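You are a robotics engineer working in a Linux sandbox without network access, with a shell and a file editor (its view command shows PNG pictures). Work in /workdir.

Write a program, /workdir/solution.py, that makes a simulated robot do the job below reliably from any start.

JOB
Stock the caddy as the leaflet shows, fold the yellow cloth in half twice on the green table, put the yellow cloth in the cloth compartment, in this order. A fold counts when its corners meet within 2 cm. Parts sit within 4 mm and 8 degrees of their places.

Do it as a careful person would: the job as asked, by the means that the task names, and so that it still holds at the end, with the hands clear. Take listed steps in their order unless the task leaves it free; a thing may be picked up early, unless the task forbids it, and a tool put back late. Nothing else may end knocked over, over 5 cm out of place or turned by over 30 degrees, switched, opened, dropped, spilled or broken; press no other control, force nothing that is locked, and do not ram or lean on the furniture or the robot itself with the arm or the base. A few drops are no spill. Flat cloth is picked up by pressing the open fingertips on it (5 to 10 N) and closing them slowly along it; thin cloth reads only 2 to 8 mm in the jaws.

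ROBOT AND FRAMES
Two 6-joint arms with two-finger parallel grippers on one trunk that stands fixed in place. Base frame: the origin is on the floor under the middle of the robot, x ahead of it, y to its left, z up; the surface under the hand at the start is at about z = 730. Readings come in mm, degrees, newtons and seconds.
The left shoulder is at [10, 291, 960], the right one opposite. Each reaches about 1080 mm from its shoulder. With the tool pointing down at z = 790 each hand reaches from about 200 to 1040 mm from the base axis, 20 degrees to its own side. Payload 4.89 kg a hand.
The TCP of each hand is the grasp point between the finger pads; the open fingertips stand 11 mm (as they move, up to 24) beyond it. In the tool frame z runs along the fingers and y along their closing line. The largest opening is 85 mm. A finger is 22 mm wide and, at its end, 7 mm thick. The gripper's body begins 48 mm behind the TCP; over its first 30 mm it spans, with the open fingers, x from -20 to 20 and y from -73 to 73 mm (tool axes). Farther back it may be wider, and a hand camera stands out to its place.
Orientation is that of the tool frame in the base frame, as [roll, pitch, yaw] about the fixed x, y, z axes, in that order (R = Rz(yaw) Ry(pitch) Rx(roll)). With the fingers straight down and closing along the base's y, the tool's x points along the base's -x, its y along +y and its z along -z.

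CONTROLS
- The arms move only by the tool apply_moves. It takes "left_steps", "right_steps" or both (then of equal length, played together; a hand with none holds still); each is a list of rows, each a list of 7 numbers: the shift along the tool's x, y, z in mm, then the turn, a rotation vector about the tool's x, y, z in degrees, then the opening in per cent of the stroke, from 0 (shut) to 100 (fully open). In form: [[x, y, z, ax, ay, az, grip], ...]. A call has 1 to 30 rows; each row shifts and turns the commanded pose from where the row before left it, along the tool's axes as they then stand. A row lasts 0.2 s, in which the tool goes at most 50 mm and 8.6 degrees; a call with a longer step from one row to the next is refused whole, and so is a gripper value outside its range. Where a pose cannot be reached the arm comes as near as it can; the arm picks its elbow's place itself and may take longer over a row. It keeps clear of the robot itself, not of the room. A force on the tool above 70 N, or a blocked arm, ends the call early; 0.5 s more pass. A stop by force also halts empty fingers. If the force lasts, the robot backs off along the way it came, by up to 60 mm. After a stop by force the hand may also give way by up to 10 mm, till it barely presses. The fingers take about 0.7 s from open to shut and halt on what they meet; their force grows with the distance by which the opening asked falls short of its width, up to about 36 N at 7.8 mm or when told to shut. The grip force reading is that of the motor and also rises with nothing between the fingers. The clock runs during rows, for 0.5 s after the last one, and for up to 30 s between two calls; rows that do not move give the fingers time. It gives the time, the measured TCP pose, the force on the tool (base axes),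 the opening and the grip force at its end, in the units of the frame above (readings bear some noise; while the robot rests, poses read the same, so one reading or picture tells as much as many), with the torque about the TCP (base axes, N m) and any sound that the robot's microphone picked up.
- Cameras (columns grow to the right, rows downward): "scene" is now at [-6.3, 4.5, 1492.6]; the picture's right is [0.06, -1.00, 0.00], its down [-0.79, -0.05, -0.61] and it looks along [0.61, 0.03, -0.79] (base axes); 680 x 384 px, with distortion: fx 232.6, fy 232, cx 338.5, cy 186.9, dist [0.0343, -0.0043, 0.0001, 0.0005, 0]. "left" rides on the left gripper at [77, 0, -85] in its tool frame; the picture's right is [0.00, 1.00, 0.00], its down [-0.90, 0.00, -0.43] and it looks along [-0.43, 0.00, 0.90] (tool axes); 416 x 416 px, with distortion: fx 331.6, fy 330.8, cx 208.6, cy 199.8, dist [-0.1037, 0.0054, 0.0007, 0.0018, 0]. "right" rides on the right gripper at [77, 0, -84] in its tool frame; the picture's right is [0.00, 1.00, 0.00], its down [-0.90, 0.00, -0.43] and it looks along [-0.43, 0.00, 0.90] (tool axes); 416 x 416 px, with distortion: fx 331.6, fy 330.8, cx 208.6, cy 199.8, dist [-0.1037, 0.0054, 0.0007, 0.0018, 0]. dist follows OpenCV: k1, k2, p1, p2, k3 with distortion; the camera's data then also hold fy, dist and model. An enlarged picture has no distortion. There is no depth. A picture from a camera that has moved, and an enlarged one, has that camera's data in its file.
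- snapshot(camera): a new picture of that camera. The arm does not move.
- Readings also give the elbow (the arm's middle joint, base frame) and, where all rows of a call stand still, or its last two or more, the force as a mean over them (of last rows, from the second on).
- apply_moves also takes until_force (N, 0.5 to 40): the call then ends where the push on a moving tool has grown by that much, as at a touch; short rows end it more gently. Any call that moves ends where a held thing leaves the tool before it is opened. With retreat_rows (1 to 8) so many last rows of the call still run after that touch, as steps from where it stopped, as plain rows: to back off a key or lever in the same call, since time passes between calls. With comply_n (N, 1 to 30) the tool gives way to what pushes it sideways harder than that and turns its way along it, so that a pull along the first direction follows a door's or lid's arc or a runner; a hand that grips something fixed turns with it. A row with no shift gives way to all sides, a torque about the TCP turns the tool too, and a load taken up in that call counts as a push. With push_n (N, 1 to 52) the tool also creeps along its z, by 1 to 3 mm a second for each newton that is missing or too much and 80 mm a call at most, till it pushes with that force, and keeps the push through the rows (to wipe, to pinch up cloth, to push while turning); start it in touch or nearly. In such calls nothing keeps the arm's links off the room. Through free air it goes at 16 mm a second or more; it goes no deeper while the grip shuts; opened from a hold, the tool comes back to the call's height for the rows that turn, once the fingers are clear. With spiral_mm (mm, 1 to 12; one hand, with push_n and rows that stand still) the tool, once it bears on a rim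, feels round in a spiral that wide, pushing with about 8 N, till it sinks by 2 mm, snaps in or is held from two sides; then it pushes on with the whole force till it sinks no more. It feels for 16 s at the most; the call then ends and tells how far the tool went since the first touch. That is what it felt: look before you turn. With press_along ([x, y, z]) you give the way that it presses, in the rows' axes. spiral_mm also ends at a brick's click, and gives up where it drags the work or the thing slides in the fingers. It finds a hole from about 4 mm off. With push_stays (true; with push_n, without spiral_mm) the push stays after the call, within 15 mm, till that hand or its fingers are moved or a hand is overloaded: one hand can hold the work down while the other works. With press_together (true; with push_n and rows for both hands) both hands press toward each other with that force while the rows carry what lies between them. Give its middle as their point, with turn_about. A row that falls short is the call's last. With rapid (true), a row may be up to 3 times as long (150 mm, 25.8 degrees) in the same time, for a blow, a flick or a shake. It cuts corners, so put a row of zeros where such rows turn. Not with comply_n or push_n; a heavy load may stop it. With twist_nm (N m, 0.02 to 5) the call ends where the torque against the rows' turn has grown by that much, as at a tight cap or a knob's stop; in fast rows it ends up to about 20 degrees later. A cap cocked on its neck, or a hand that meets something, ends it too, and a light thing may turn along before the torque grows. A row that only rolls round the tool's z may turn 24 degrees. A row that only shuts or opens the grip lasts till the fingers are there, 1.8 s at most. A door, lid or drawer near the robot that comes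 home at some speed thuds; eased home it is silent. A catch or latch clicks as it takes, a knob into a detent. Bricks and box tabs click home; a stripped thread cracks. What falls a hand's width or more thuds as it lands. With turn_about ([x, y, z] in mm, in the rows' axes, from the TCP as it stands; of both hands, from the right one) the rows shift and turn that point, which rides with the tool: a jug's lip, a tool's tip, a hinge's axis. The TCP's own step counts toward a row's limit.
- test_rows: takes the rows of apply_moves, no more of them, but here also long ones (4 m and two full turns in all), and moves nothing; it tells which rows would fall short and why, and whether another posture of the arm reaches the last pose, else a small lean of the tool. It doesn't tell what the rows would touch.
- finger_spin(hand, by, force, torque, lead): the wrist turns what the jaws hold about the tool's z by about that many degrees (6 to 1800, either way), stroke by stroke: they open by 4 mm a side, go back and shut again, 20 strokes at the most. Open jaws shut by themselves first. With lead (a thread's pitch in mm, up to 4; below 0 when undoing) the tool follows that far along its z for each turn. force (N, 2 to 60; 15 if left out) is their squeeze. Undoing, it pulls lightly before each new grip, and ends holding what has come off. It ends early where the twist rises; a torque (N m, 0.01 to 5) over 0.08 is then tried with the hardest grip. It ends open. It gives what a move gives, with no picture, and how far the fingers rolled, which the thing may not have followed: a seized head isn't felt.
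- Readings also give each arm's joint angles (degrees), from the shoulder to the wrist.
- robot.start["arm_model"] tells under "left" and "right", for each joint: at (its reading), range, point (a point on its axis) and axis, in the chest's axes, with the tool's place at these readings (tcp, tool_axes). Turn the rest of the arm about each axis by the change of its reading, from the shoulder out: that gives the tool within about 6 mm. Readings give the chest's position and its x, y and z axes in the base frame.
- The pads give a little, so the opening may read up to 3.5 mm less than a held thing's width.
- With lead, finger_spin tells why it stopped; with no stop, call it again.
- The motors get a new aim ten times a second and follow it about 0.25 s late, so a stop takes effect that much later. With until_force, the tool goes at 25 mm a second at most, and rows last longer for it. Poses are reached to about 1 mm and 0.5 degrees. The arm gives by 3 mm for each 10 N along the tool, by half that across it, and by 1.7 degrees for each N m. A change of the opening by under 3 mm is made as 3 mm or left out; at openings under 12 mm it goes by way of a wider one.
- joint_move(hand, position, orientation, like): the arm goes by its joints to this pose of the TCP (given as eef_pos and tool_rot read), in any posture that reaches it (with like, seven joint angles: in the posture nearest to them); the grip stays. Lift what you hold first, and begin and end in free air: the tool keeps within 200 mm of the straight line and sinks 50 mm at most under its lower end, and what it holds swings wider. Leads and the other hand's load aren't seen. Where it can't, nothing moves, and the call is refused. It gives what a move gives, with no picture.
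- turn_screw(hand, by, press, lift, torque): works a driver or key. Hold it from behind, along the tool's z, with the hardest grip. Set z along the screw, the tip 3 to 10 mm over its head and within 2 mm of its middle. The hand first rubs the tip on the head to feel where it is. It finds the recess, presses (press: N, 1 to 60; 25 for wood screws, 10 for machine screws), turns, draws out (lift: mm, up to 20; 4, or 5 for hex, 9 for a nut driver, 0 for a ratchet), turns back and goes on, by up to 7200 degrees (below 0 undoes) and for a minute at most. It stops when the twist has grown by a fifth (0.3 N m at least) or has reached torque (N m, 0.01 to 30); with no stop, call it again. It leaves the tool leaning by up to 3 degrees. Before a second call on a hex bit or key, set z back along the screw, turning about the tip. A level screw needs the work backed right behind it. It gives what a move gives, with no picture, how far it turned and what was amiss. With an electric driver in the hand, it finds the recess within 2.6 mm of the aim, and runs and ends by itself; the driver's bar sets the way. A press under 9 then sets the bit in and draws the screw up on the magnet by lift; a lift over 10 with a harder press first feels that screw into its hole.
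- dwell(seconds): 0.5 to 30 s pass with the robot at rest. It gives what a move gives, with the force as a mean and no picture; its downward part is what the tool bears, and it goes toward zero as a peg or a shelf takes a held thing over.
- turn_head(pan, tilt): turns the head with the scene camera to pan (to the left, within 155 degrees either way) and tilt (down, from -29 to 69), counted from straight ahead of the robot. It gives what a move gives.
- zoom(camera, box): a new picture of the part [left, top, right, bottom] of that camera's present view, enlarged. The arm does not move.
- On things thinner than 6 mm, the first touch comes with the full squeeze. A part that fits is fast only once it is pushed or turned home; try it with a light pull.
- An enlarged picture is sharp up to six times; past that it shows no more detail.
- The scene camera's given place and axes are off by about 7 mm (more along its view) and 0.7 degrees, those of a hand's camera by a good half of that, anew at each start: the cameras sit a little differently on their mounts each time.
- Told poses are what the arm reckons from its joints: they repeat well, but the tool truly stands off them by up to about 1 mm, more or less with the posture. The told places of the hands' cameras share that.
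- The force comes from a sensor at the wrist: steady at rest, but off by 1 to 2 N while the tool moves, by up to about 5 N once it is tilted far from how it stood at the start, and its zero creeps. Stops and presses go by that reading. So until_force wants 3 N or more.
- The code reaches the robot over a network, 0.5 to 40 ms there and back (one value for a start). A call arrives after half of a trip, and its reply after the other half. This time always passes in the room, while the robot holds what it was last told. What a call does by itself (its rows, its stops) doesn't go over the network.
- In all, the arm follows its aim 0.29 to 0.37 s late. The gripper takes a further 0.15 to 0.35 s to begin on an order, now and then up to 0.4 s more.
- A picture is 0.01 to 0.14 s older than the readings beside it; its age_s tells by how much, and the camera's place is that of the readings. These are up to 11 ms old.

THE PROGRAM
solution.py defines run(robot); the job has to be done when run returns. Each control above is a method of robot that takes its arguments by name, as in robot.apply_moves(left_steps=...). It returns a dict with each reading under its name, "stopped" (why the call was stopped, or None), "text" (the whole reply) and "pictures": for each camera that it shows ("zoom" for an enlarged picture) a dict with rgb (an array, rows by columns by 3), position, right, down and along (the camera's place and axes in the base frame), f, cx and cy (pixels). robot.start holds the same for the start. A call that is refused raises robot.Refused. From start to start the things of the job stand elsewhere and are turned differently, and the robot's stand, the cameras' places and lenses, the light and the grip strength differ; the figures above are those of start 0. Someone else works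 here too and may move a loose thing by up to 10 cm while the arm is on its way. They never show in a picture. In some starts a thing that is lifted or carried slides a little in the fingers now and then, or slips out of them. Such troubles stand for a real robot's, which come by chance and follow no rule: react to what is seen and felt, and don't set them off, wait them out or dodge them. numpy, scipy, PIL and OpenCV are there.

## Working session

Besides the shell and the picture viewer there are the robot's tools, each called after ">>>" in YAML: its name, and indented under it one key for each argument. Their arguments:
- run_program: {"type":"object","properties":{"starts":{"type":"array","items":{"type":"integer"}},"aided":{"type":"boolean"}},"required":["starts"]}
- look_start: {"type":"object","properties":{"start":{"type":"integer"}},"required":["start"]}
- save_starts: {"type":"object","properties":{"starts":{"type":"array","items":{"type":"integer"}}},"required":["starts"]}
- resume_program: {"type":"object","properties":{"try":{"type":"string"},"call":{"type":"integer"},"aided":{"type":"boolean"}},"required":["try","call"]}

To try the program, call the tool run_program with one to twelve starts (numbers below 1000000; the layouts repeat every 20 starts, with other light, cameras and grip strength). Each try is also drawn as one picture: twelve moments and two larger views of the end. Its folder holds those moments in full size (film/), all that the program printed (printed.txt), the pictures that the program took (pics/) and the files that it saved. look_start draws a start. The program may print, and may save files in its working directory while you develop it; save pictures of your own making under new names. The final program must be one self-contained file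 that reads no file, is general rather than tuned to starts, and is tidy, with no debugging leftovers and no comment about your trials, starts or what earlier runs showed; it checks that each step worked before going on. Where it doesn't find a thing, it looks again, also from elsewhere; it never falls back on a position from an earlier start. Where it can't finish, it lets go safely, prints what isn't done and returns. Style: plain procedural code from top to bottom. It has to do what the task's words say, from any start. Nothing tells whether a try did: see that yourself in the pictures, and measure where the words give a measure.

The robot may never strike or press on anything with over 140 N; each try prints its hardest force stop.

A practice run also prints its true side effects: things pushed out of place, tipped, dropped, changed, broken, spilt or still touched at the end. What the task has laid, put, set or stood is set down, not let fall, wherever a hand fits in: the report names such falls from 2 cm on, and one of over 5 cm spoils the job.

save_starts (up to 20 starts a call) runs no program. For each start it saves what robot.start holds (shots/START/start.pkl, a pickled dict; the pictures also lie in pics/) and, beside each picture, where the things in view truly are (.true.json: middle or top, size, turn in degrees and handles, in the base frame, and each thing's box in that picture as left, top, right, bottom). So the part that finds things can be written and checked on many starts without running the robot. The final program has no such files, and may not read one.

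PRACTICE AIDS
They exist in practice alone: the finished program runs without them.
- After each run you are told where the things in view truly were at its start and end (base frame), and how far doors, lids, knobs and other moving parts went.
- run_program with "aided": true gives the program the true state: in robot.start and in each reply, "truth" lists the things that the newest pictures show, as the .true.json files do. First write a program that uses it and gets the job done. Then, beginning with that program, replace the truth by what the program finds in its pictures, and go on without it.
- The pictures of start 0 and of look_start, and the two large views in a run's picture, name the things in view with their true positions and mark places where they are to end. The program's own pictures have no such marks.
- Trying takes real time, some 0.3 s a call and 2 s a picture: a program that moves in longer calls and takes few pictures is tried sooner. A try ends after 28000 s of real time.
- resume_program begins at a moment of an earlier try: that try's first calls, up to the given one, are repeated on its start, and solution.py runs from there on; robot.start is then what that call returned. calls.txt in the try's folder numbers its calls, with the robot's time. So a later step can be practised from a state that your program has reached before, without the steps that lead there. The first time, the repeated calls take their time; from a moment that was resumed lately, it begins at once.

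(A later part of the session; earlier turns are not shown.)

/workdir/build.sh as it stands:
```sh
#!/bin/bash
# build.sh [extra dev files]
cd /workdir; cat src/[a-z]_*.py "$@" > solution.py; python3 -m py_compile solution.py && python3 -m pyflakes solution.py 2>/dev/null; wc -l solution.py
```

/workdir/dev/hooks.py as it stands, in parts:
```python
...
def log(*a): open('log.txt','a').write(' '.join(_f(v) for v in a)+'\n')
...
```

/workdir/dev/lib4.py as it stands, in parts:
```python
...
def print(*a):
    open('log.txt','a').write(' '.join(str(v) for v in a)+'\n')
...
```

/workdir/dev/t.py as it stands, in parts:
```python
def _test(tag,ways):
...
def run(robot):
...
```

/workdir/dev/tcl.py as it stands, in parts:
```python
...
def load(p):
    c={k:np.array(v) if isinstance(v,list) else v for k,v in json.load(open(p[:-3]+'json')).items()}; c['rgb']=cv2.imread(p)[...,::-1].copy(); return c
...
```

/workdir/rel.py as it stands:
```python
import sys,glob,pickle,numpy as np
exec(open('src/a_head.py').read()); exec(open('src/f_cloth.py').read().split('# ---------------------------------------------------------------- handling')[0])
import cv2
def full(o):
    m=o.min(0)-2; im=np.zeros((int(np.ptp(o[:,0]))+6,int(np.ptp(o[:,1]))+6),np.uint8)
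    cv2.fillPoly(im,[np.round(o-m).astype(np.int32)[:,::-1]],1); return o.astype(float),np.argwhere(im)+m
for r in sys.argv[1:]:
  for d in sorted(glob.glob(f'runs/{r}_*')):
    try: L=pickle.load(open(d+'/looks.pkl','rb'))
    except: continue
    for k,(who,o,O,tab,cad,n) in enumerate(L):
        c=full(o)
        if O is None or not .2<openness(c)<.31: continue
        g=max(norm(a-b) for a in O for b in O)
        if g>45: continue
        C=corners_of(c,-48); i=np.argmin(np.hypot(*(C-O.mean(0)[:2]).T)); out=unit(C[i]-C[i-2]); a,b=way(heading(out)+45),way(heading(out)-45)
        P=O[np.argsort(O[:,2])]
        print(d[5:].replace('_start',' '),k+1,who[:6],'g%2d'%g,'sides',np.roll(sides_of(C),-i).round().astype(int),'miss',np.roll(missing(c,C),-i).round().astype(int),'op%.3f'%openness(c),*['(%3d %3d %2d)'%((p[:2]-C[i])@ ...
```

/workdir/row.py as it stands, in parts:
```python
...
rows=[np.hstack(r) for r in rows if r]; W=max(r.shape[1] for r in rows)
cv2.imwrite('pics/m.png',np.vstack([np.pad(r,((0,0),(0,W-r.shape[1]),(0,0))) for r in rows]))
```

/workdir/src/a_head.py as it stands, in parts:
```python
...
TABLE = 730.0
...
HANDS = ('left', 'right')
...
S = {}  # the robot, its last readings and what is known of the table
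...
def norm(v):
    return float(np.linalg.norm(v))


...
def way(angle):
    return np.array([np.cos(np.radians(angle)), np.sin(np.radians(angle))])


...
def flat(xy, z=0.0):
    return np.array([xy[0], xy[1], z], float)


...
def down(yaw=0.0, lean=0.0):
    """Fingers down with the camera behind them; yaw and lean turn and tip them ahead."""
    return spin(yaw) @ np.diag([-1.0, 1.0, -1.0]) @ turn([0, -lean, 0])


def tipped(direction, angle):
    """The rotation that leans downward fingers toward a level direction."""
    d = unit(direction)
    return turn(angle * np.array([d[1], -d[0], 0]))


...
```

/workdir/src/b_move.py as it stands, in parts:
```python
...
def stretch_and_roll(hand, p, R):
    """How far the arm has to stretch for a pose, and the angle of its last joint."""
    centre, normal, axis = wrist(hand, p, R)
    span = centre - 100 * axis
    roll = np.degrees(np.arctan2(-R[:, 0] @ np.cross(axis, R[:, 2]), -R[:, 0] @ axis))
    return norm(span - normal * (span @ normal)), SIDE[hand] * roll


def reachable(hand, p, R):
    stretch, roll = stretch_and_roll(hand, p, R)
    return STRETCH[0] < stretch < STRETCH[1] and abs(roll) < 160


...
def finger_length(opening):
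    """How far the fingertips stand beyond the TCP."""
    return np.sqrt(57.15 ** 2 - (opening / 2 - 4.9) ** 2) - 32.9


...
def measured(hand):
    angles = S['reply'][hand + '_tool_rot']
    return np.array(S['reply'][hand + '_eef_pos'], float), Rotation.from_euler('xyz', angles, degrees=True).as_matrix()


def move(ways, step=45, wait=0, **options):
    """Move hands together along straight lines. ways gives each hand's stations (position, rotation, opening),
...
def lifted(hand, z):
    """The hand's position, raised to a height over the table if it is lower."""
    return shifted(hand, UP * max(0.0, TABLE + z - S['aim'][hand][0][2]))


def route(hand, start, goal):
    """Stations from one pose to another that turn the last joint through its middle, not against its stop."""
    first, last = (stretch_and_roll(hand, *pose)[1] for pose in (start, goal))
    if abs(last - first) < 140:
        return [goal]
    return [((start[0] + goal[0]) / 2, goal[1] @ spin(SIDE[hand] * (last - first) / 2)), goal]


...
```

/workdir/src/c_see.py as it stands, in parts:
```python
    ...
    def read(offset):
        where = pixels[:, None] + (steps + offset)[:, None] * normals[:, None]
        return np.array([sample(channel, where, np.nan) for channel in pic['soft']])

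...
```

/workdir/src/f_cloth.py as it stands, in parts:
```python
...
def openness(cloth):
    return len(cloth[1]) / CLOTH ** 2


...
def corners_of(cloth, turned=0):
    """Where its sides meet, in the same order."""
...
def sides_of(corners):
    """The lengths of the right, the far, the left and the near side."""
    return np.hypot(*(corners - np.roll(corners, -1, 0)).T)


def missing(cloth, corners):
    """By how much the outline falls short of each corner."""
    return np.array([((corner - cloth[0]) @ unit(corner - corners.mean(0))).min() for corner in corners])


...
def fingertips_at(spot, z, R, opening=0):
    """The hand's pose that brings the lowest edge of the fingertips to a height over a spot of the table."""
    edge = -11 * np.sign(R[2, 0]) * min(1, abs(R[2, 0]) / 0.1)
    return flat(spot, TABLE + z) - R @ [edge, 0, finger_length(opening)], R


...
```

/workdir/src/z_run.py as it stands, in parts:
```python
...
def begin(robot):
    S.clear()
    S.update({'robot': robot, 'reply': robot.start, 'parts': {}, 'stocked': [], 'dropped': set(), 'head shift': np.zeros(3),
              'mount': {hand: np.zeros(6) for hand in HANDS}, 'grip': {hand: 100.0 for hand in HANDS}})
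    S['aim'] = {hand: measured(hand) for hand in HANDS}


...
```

```bash
cd /workdir; python3 - <<'EOF'
s=open('dev/t.py').read().split('def run')[0]
s+='''def run(robot):
    begin(robot); W=np.array([520.,303])
    def f2(H,ll,rl,tl=15,dz=0):
        ah=way(H); ac=way(H-90); ways={h:[] for h in HANDS}; st={'left':np.array([641.3,303.7]),'right':np.array([577,250.])}
        for share,z,lean in ((0,140,0),(0, 10, 0), (0.2, 55, .3), (0.45, 86, .8), (0.7, 68, 1), (0.8,50,1),(0.9, 32, 1), (1, 10, 1)):
            for h,f,l in (('left',-180,ll),('right',0,rl)):
                P=fingertips_at(st[h]+share*195*ah,z+dz,tipped(-ah,lean*tl)@down(H-90+f,l))
                if not ways[h]: r=route(h,S['aim'][h],P); ways[h].append(r[0])
                ways[h].append(P)
        if dz:
            for k in range(len(ways['left'])):
                r=move({h:[(*ways[h][k],3)] for h in HANDS},step=18)
                log('TEST',k,r,measured('left')[0]-ways['left'][k][0],measured('right')[0]-ways['right'][k][0],np.array(S['reply']['left_joint angles']),'roll',stretch_and_roll('left',*ways['left'][k])[1],'|',' | '.join(l for l in S['reply']['text'].split('\\n') if not l.startswith(('left_','right_','chest','head','time')))[:300])
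        else: _test(f'f2 {H} {ll} {rl} {tl} roll {stretch_and_roll("left",*ways["left"][-1])[1]:.0f}',ways)
    f2(129,0,36); f2(124,0,36); f2(120,0,36)
    for near,y in ((350,233),(350,183),(350,33),(400,83),(400,133),(450,183),(450,133),(450,33),(500,33),(500,83),(500,300)):
        for a in (35,):
            for lean in range(0,31,6):
                R=tipped(way(0),a)@down(90,lean); st=[(flat((near+x,y),TABLE+z)-R@[0,42,finger_length(84)],R) for x,z in ((-50,120),(-50,30),(-30,-10),(-15,-36),(-3,-36),(-2,7))]
                if all(reachable('left',*q) for q in st): break
            _test(f'scoop {near} {y} a{a} l{lean}',{'left':[(np.array([450,y,1000.]),down(45))]+st})
    f2(129,0,36,15,70)
'''
open('dev/t.py','w').write(s)
EOF
./build.sh dev/hooks.py dev/t.py
```

```text
1884 solution.py
```

>>> run_program:
  starts: [15]
  aided: true

```text
start 15: the program ran to its end; ended at 19 s after 23 calls; force stops 0; side effects: none; picture: runs/067_start15/film.png
truly, at the start (base frame, mm): contact spray can middle [673.0, -204.0, 778.0], turned 60.0 degrees; screen cleaner middle [604.0, -189.0, 775.0], turned 145.0 degrees; dusting brush middle [405.0, -188.0, 768.0], turned -56.0 degrees; solder dispenser middle [427.0, -277.0, 761.0], turned 20.0 degrees; heat paste middle [698.0, -124.0, 749.0], turned -34.0 degrees; orange tape roll middle [532.0, -180.0, 739.0], turned 154.0 degrees; fuse pack middle [540.0, -272.0, 745.0], turned 11.0 degrees; yellow cloth middle [588.0, 366.0, 746.0], its own corners [[477.0, 368.0, 733.0], [540.0, 346.0, 731.0], [679.0, 301.0, 733.0], [593.0, 468.0, 734.0]], 27% lying open; green table top [698.0, 177.0, 730.0], turned -90.0 degrees; cloth compartment top [619.0, 10.0, 736.0], turned -90.0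 degrees; grey caddy middle [553.0, 10.0, 744.0], turned -90.0 degrees; leaflet middle [898.0, 39.0, 863.0], turned -93.0 degrees
truly, at the end (base frame, mm): contact spray can middle [673.0, -204.0, 778.0], turned 60.0 degrees; screen cleaner middle [604.0, -189.0, 775.0], turned 145.0 degrees; heat paste middle [698.0, -124.0, 749.0], turned -34.0 degrees; yellow cloth middle [588.0, 366.0, 746.0], its own corners [[477.0, 368.0, 733.0], [540.0, 346.0, 731.0], [679.0, 301.0, 733.0], [593.0, 468.0, 734.0]], 27% lying open; green table top [698.0, 177.0, 730.0], turned -90.0 degrees; cloth compartment top [619.0, 10.0, 736.0], turned -90.0 degrees; grey caddy middle [553.0, 10.0, 744.0], turned -90.0 degrees
```

```bash
cd /workdir; grep TEST runs/067_start15/log.txt | cut -c1-420
```

```text
TEST f2 129 0 36 15 roll -171 | every row is in reach
TEST f2 124 0 36 15 roll -177 | left hand would fall short: row 9 (row 9: joint 6 at its end (1 is at the shoulder); short by 8.0 mm and 0.0 degrees; another posture of the arm reaches the last pose)
TEST f2 120 0 36 15 roll 179 | left hand would fall short: row 8, 9 (row 8: joint 6 at its end (1 is at the shoulder); short by 20.0 mm and 1.0 degrees; another posture of the arm reaches the last pose)
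TEST scoop 350 233 a35 l24 | every row is in reach
TEST scoop 350 183 a35 l12 | every row is in reach
TEST scoop 350 33 a35 l0 | every row is in reach
TEST scoop 400 83 a35 l0 | every row is in reach
TEST scoop 400 133 a35 l0 | every row is in reach
TEST scoop 450 183 a35 l0 | every row is in reach
TEST scoop 450 133 a35 l0 | every row is in reach
TEST scoop 450 33 a35 l0 | every row is in reach
TEST scoop 500 33 a35 l0 | every row is in reach
TEST scoop 500 83 a35 l0 | every row is in reach
TEST scoop 500 300 a35 l0 | every row is in reach
TEST 0 True [0.05 -0.35 0.88] [1.07 -0.21 0.59] [2.5 14.6 0.00 97.8 112.2 89.9 -63.4] roll -63.5 | left joints allow a turn about the tool's z of: [110.0, -230.0] | right joints allow a turn about the tool's z of: [170.0, -180.0]
TEST 1 True [0.10 0.10 0.56] [1.07 -0.41 0.49] [-1.9 16.5 0.00 97.7 114.0 89.8 -143.0] roll -142.8 | left joints allow a turn about the tool's z of: [30.0, -310.0] | right joints allow a turn about the tool's z of: [170.0, -180.0]
TEST 2 True [-0.50 -0.10 1.36] [0.97 0.19 0.39] [-1.8 26.2 0.00 106.1 132.1 89.8 -142.9] roll -142.8 | left joints allow a turn about the tool's z of: [30.0, -310.0] | right joints allow a turn about the tool's z of: [170.0, -180.0]
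TEST 3 True [-0.87 -0.37 1.03] [0.69 0.30 0.77] [-6.8 17.5 0.00 111.7 131.3 86.1 -147.8] roll -147.8 | left joints allow a turn about the tool's z of: [20.0, -320.0] | right joints allow a turn about the tool's z of: [170.0, -180.0]
TEST 4 True [-0.13 -0.28 1.6] [0.98 -0.29 0.35] [-15.2 8.6 0.00 119.3 132.9 79.0 -155.7] roll -155.8 | left joints allow a turn about the tool's z of: [20.0, -330.0] | right joints allow a turn about the tool's z of: [160.0, -180.0]
TEST 5 True [-0.38 -0.72 1.38] [1.19 -0.00 0.97] [-22.6 6.0 0.00 126.3 136.4 75.6 -163.1] roll -163.1 | left joints allow a turn about the tool's z of: [10.0, -330.0] | right joints allow a turn about the tool's z of: [160.0, -180.0]
TEST 6 True [-0.41 -0.27 1.08] [0.76 -0.06 0.77] [-25.1 6.6 0.00 129.0 139.1 75.5 -165.7] roll -165.7 | left joints allow a turn about the tool's z of: [10.0, -340.0] | right joints allow a turn about the tool's z of: [160.0, -180.0]
TEST 7 True [-0.64 -0.02 1.6] [1.43 0.39 0.97] [-27.8 7.5 0.00 131.5 141.8 75.3 -168.4] roll -168.4 | left joints allow a turn about the tool's z of: [0.0, -340.0] | right joints allow a turn about the tool's z of: [160.0, -180.0]
TEST 8 True [-0.57 -0.18 1.08] [1.7 0.44 0.27] [-30.5 9.4 0.00 134.0 145.5 75.2 -171.2] roll -171.2 | left joints allow a turn about the tool's z of: [0.0, -340.0] | right joints allow a turn about the tool's z of: [160.0, -180.0]
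```

```bash
cd /workdir; for s in 60 62 65 71 74 77 79; do grep -v "^ " runs/065_start$s/log.txt | awk '/^FOLD 1/{f=1} f' | grep -m2 "slide_fingers\|carry_cloth" | cut -c1-200; done; grep -A3 "^#24[12] " runs/065_start75/log.txt | cut -c1-250; cat runs/065_start75/printed.txt | tail -20; ls runs/065_start75 | head -30 | tr '\n' ' '
```

```text
#209 447.9 appl slide_fingers:1285 (l [687.4 143.2 755.6] F [2.4 -2.8 11.8] w 2.8 gf 5) (r [612.2 80.9 757.5] F [2.1 -0.70 9.4] w 2.8 gf 31)
#210 452.3 appl carry_cloth:1340 (l [548.2 292.9 763.6] F [0.10 -0.80 0.60] w 2.8 gf 5) (r [473.5 224.6 765.0] F [0.50 0.80 0.00] w 2.8 gf 32)
#194 379.7 appl slide_fingers:1285 (l [686.7 194.3 755.3] F [-1.20 -3.7 13.6] w 3.7 gf 27) (r [613.4 131.3 757.2] F [4.7 -1.40 9.5] w 6.5 gf 13)
#195 384.0 appl carry_cloth:1340 (l [547.6 346.3 763.3] F [-0.20 -2.0 0.90] w 3.1 gf 27) (r [475.7 277.5 765.8] F [2.0 -0.20 0.30] w 3.7 gf 6)
#175 341.6 appl slide_fingers:1285 (l [788.0 248.5 755.3] F [1.6 -2.7 11.8] w 10.8 gf 22) (r [711.9 180.6 756.7] F [1.5 -4.3 10.3] w 4.0 gf 22)
#176 345.9 appl carry_cloth:1340 (l [647.8 394.7 762.4] F [1.30 1.00 0.50] w 10.8 gf 21) (r [572.9 328.7 764.2] F [-0.10 -0.70 2.4] w 3.2 gf 21)
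#181 352.1 appl slide_fingers:1285 (l [642.8 237.5 755.0] F [1.30 -1.8 9.2] w 3.7 gf 8) (r [566.6 181.5 756.8] F [0.60 -3.9 8.9] w 4.0 gf 12)
#182 356.7 appl carry_cloth:1340 (l [494.9 394.3 763.2] F [-5.8 -7.1 0.30] w 1.6 gf 45) (r [422.4 326.1 766.0] F [4.4 7.3 1.7] w 4.0 gf 12)
#192 367.9 appl slide_fingers:1285 (l [736.1 83.4 756.0] F [1.30 -4.1 11.1] w 3.6 gf 8) (r [668.0 28.1 757.6] F [2.8 -1.7 8.9] w 3.6 gf 5)
#193 372.2 appl carry_cloth:1340 (l [602.7 236.4 762.5] F [0.10 -0.40 0.30] w 2.8 gf 5) (r [521.4 173.6 766.5] F [2.0 0.90 3.1] w 2.8 gf 3)
#176 342.8 appl slide_fingers:1285 (l [789.5 294.0 754.7] F [1.5 -4.1 13.0] w 2.9 gf 14) (r [721.6 230.2 758.3] F [2.6 -2.1 11.8] w 8.3 gf 11)
#177 347.1 appl carry_cloth:1340 (l [650.4 442.3 762.2] F [-4.9 -5.1 -0.50] w 2.9 gf 14) (r [579.6 375.8 765.1] F [4.3 3.3 0.40] w 2.9 gf 32)
#218 434.4 appl slide_fingers:1285 (l [786.1 147.0 755.0] F [2.3 -2.4 10.5] w 9.6 gf 20) (r [710.2 79.4 756.6] F [2.7 -0.50 11.2] w 4.7 gf 6)
#219 438.6 appl carry_cloth:1340 (l [649.1 297.8 764.4] F [-0.10 -0.20 0.50] w 9.3 gf 20) (r [573.1 226.8 766.0] F [1.40 2.2 2.7] w 4.7 gf 5)
#241 473.7 appl slide_fingers:1285 (l [641.3 303.7 756.5] F [1.6 -2.8 11.1] w 4.0 gf 7) (r [559.8 236.5 757.1] F [4.7 -1.40 11.9] w 6.8 gf 16)
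     TEXT stops so far: 2, the hardest at 70 N
#242 476.9 appl carry_cloth:1340 (l [540.0 405.9 822.7] F [-1.5 -0.70 -0.30] w 3.2 gf 6) (r [453.0 345.7 811.2] F [2.7 0.80 0.50] w 2.8 gf 27)
     TEXT stops so far: 2, the hardest at 70 N
NOTE let_go
#243 479.4 appl let_go:1320 (l [560.7 337.3 773.7] F [-1.20 -0.70 -0.20] w 3.2 gf 6) (r [473.0 277.7 774.9] F [2.3 0.80 -0.30] w 2.8 gf 27)
Stopped, because dev cap. Not done: the yellow cloth folded and into its compartment.
calls.txt film film.png log.txt looks.pkl pics printed.txt solution.py top01_fold_an.png top02_spread.png top03_spread.png top04_spread.png top05_spread.png top06_smooth.png top07_spread.png top08_smooth.png top09_smooth.png top10_smooth.png top11_smooth.png top12_fold_an.png top13_fold_an.png top14_spread.png top15_spread.png top16_spread.png top17_smooth.png 
```

```bash
cd /workdir; python3 - <<'EOF'
s=open('dev/t.py').read().split('def run')[0]
s+='''def run(robot):
    begin(robot)
    def f2(H,ll,rl,tl=15,dz=3):
        ah=way(H); ways={h:[] for h in HANDS}; st={'left':np.array([641.3,303.7]),'right':np.array([570,245.])}
        for share,z,lean in ((0,140,0),(0, 10, 0), (0.2, 55, .3), (0.45, 86, .8), (0.7, 68, 1),(0.9, 32, 1), (1, 10, 1)):
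            for h,f,l in (('left',-180,ll),('right',0,rl)):
                P=fingertips_at(st[h]+share*205*way(133),z+dz,tipped(-ah,lean*tl)@down(H-90+f,l))
                if not ways[h]: r=route(h,S['aim'][h],P); ways[h].append(r[0])
                ways[h].append(P)
        for a,b in ((0,3),(3,9)):
            r=move({h:[(*q,3) for q in ways[h][a:b]] for h in HANDS},step=18 if a else 45,wait=1)
            log('TEST',H,ll,rl,r,S['reply']['time'],S['reply']['stopped'],measured('left')[0]-ways['left'][:b][-1][0],np.array(S['reply']['left_joint angles']),'|',' | '.join(l for l in S['reply']['text'].split('\\n') if not l.startswith(('left_','right_','chest','head','time','truth')))[:500])
        move({h:[(lifted(h,160),)] for h in HANDS})
    f2(129,0,36); f2(133,0,36); f2(129,0,36,5); f2(138,0,32)
'''
open('dev/t.py','w').write(s)
EOF
./build.sh dev/hooks.py dev/t.py
```

```text
1876 solution.py
```

>>> run_program:
  starts: [8]
  aided: true

```text
start 8: the program ran to its end; ended at 38 s after 13 calls; force stops 0; side effects: none; picture: runs/068_start8/film.png
truly, at the start (base frame, mm): contact spray can middle [561.0, -504.0, 778.0], turned 82.0 degrees; screen cleaner middle [396.0, -411.0, 775.0], turned 97.0 degrees; dusting brush middle [550.0, -325.0, 768.0], turned -125.0 degrees; solder dispenser middle [424.0, -336.0, 761.0], turned 63.0 degrees; heat paste middle [495.0, -490.0, 749.0], turned -35.0 degrees; orange tape roll middle [657.0, -502.0, 739.0], turned -35.0 degrees; fuse pack middle [560.0, -431.0, 745.0], turned 2.0 degrees; yellow cloth middle [640.0, 64.0, 748.0], its own corners [[557.0, 124.0, 743.0], [580.0, 51.0, 730.0], [679.0, -16.0, 731.0], [782.0, 79.0, 731.0]], 31% lying open; green table top [698.0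, -22.0, 730.0], turned -90.0 degrees; cloth compartment top [619.0, -190.0, 736.0], turned -90.0 degrees; grey caddy middle [553.0, -190.0, 744.0], turned -90.0 degrees; leaflet middle [898.0, -245.0, 863.0], turned -97.0 degrees; folded blue t-shirt middle [588.0, -802.0, 759.0], turned -89.0 degrees
truly, at the end (base frame, mm): contact spray can middle [561.0, -504.0, 778.0], turned 82.0 degrees; screen cleaner middle [396.0, -411.0, 775.0], turned 97.0 degrees; heat paste middle [495.0, -490.0, 749.0], turned -35.0 degrees; orange tape roll middle [657.0, -502.0, 739.0], turned -35.0 degrees; fuse pack middle [560.0, -431.0, 745.0], turned 2.0 degrees; yellow cloth middle [640.0, 64.0, 748.0], its own corners [[557.0, 124.0, 743.0], [580.0, 51.0, 730.0], [679.0, -16.0, 731.0], [782.0, 79.0, 731.0]], 31% lying open; green table top [698.0, -22.0, 730.0], turned -90.0 degrees; blue drive module middle [498.0, 620.0, 741.0], turned -90.0 degrees; green drive module middle [453.0, 620.0, 741.0], turned -90.0 degrees; red drive module middle [408.0, 620.0, 741.0], turned -90.0 degrees; neck board middle [443.0, 710.0, 742.0], turned -110.0 degrees; anode connector middle [633.0, 745.0, 751.0], turned -90.0 degrees; degaussing coil middle [633.0, 745.0, 735.0], turned -90.0 degrees; connector rest middle [633.0, 745.0, 736.0], turned -90.0 degrees; pin guard middle [433.0, 800.0, 737.0], turned -90.0 degrees; lock ring middle [433.0, 860.0, 735.0], turned -90.0 degrees
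```

```bash
cd /workdir; grep TEST runs/068_start8/log.txt | cut -c1-620
```

```text
TEST 129 0 36 True 7.5 None [0.60 -0.60 -0.34] [-1.7 33.4 0.00 107.9 141.1 90.0 -142.8] | left joints allow a turn about the tool's z of: [30.0, -310.0] | right joints allow a turn about the tool's z of: [170.0, -180.0]
TEST 129 0 36 True 11.9 None [0.93 -0.16 0.08] [-31.4 19.4 0.00 139.0 160.6 75.2 -172.2] | left joints allow a turn about the tool's z of: [0.0, -340.0] | right joints allow a turn about the tool's z of: [160.0, -180.0]
TEST 133 0 36 True 15.5 None [-0.40 0.00 -0.24] [-1.8 33.3 0.00 108.1 141.2 89.9 -138.6] | left joints allow a turn about the tool's z of: [30.0, -310.0] | right joints allow a turn about the tool's z of: [170.0, -170.0]
TEST 133 0 36 True 19.9 None [-0.25 -0.18 -0.22] [-31.5 19.4 0.00 139.7 162.0 75.2 -168.1] | left joints allow a turn about the tool's z of: [0.0, -340.0] | right joints allow a turn about the tool's z of: [160.0, -180.0]
TEST 129 0 36 True 23.7 None [-0.80 -0.50 -0.64] [-1.7 33.3 0.00 108.1 141.2 90.0 -142.7] | left joints allow a turn about the tool's z of: [30.0, -310.0] | right joints allow a turn about the tool's z of: [170.0, -180.0]
TEST 129 0 36 True 28.1 None [-0.57 0.14 -0.15] [-25.0 19.5 0.00 135.3 155.8 85.3 -166.1] | left joints allow a turn about the tool's z of: [10.0, -340.0] | right joints allow a turn about the tool's z of: [160.0, -190.0]
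TEST 138 0 32 True 31.9 None [-0.50 -0.80 -0.34] [-1.6 33.3 0.00 108.0 141.1 90.1 -133.8] | left joints allow a turn about the tool's z of: [40.0, -300.0] | right joints allow a turn about the tool's z of: [180.0, -170.0]
TEST 138 0 32 True 36.3 None [0.23 0.01 -0.02] [-31.1 19.5 0.00 140.3 163.9 75.9 -162.7] | left joints allow a turn about the tool's z of: [10.0, -330.0] | right joints allow a turn about the tool's z of: [170.0, -180.0]
```

```bash
cd /workdir; grep -h -B3 -A3 "STOP.*force on the tool [^c]" runs/065_start75/log.txt runs/063_start55/log.txt | grep -v "^ " | cut -c1-250 | head -48
```

```text
NOTE square_up 12.0
#206 401.4 appl touch:1298 (l [441.5 390.6 774.5] F [-0.40 0.30 0.20] w 32.0 gf 0) (r [659.1 217.3 772.9] F [0.70 0.50 -0.50] w 31.6 gf 0)
#207 403.7 appl press:1266 (l [440.5 390.2 754.2] F [-14.3 -1.6 50.3] w 33.2 gf 3) (r [659.9 217.8 754.1] F [1.30 0.00 1.7] w 32.0 gf 0)
#208 404.3 appl press:1266 (l [440.3 390.3 754.6] F [-1.40 0.60 -0.20] w 32.0 gf 0) (r [659.9 218.0 754.1] F [0.60 -0.90 2.5] w 32.0 gf 0) STOP 1 (left hand): the force on the tool passed its limit at 70 N (th
#209 406.3 appl press:1266 (l [440.0 390.1 766.5] F [0.10 -0.20 -0.20] w 32.0 gf 0) (r [659.9 217.9 754.0] F [0.00 -0.90 5.0] w 32.0 gf 0)
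--
#219 422.9 appl press:1266 (l [440.9 389.4 754.7] F [-1.8 0.00 1.10] w 32.4 gf 0) (r [663.6 214.8 754.0] F [-0.70 0.00 7.1] w 32.0 gf 0)
#220 423.8 appl press:1266 (l [442.1 390.0 754.3] F [-0.30 0.10 4.0] w 32.0 gf 0) (r [663.1 214.5 754.1] F [0.60 -0.10 0.60] w 32.0 gf 0) STOP 2 (left hand): the force on the tool passed its limit at 70 N (th
#221 424.8 appl press:1266 (l [441.9 389.8 754.2] F [-0.70 -0.20 2.0] w 32.8 gf 2) (r [663.7 214.8 754.0] F [-0.60 0.10 5.0] w 32.0 gf 0)
--
NOTE iron -144
#178 315.9 appl touch:1297 (l [401.7 222.4 773.8] F [-0.10 -0.30 0.80] w 19.6 gf 0)
#179 318.2 appl press:1265 (l [402.9 223.0 754.9] F [-2.7 3.3 30.4] w 20.8 gf 2)
#180 318.9 appl press:1265 (l [403.4 222.8 755.1] F [-1.30 1.10 9.8] w 20.0 gf 0) STOP 2 (left hand): the force on the tool passed its limit at 70 N (th
#181 320.8 appl press:1265 (l [401.7 223.6 763.0] F [-0.30 0.50 -0.30] w 19.6 gf 0)
--
#190 342.3 appl press:1265 (l [421.4 402.7 756.2] F [0.40 0.00 3.0] w 19.6 gf 0)
#191 343.3 appl press:1265 (l [422.1 402.7 755.5] F [0.20 0.20 1.10] w 19.6 gf 0) STOP 2 (left hand): the force on the tool passed its limit at 70 N (th
#192 344.2 appl press:1265 (l [421.9 402.7 755.4] F [0.10 0.30 1.8] w 19.6 gf 0) STOP 2 (left hand): the force on the tool passed its limit at 70 N (th
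#193 345.2 appl press:1265 (l [422.0 402.6 755.6] F [-0.50 0.20 1.5] w 19.6 gf 0) STOP 2 (left hand): the force on the tool passed its limit at 70 N (th
#194 348.2 appl slide_fingers:1284 (l [402.8 427.1 813.5] F [0.10 0.20 -0.20] w 82.0 gf 0)
```

```bash
cd /workdir; cat > seam.py <<'EOF'
import sys,glob,pickle,numpy as np,cv2
exec(open('rel.py').read().split('for r in sys')[0])
ims=[]
for r in sys.argv[1:]:
  for d in sorted(glob.glob(f'runs/{r}_*')):
    try: L=pickle.load(open(d+'/looks.pkl','rb'))
    except: continue
    for k,(who,o,O,tab,cad,n) in enumerate(L):
        c=full(o)
        if O is None or not .225<openness(c)<.28: continue
        C=corners_of(c,-48)
        if abs(sides_of(C)-137).max()>12 or missing(c,C).max()>14 or (c[0][:,0].min()<tab[0]-15): continue
        g=max(norm(a-b) for a in O for b in O)
        im=cv2.imread(glob.glob(f'{d}/top{k+1:02d}_*.png')[0])[130:330,130:330]
        ov=((im==(255,0,0)).all(-1)|(im==(0,0,255)).all(-1)).astype(np.uint8); im=cv2.inpaint(im,ov,2,cv2.INPAINT_TELEA)
        m=c[1].mean(0).round(); px=np.c_[100-(o[:,1]-m[1]),100-(o[:,0]-m[0])]
        mask=cv2.fillPoly(np.zeros((200,200),np.uint8),[px.round().astype(np.int32)],1); D=cv2.distanceTransform(mask,cv2.DIST_L2,5)
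        Lm=np.log(cv2.GaussianBlur(im[...,2].astype(np.float32),(0,0),0.8)+5)
        bh=cv2.morphologyEx(Lm,cv2.MORPH_GRADIENT,np.ones((3,3)))
        out=[]
        for t in (.07,.10,.14):
            s=np.sort(D[bh>t]); out.append(int(s[-6]))
        print(d[5:].replace('_start',' '),k+1,'g%3d'%g,out,'top',(O[np.argmax(O[:,2])][:2]-O[np.argmin(O[:,2])][:2]).round())
        v=im.copy(); v[(bh>.10)&(D>4)]=(255,0,0); cv2.putText(v,f'{d[-2:]} {k+1} g{g:.0f} {out[1]}',(2,12),0,.45,(255,255,255),1); ims.append(v)
ims+=[ims[0]*0]*(-len(ims)%8); cv2.imwrite('pics/m.png',np.vstack([np.hstack(ims[i:i+8]) for i in range(0,len(ims),8)]))
EOF
python3 seam.py 063 065 | awk '{printf "%s; ", $0} END {print ""}' | sed 's/top \[[^]]*\]//g'
```

```text
063 40 14 g 37 [19, 19, 18] ; 063 40 15 g 22 [4, 4, 4] ; 063 40 17 g 24 [22, 13, 13] ; 063 44 12 g 22 [12, 12, 11] ; 063 44 13 g 15 [11, 10, 10] ; 063 51 7 g 18 [13, 13, 13] ; 063 51 8 g 17 [12, 12, 12] ; 063 51 10 g 37 [12, 12, 12] ; 063 53 14 g 27 [57, 56, 26] ; 063 53 15 g 27 [24, 24, 24] ; 063 53 20 g 43 [63, 62, 52] ; 063 58 10 g 23 [16, 15, 15] ; 063 58 11 g 17 [13, 12, 12] ; 063 58 13 g 18 [10, 9, 9] ; 063 59 11 g 18 [10, 9, 9] ; 063 59 12 g 12 [8, 8, 7] ; 065 60 13 g100 [59, 58, 58] ; 065 60 14 g104 [60, 60, 59] ; 065 62 8 g 14 [16, 16, 15] ; 065 62 9 g 13 [13, 13, 12] ; 065 62 11 g 36 [10, 10, 10] ; 065 65 7 g 15 [11, 11, 10] ; 065 65 8 g 17 [11, 11, 11] ; 065 65 10 g 20 [11, 10, 10] ; 065 69 16 g 20 [18, 17, 17] ; 065 69 17 g 18 [10, 10, 10] ; 065 69 19 g 16 [6, 5, 5] ; 065 70 9 g 18 [11, 11, 10] ; 065 70 10 g 17 [11, 11, 10] ; 065 70 12 g 20 [17, 16, 15] ; 065 71 7 g 32 [63, 61, 59] ; 065 74 7 g 33 [18, 13, 10] ; 065 74 8 g 24 [15, 10, 5] ; 065 74 10 g 20 [15, 14, 12] ; 065 77 7 g 24 [23, 21, 21] ; 065 77 8 g 22 [23, 23, 22]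 ; 065 77 10 g 37 [21, 15, 14] ; 065 79 10 g 22 [20, 20, 20] ; 065 79 11 g 14 [18, 18, 17] ; 065 79 13 g 15 [17, 16, 16] ; 
```

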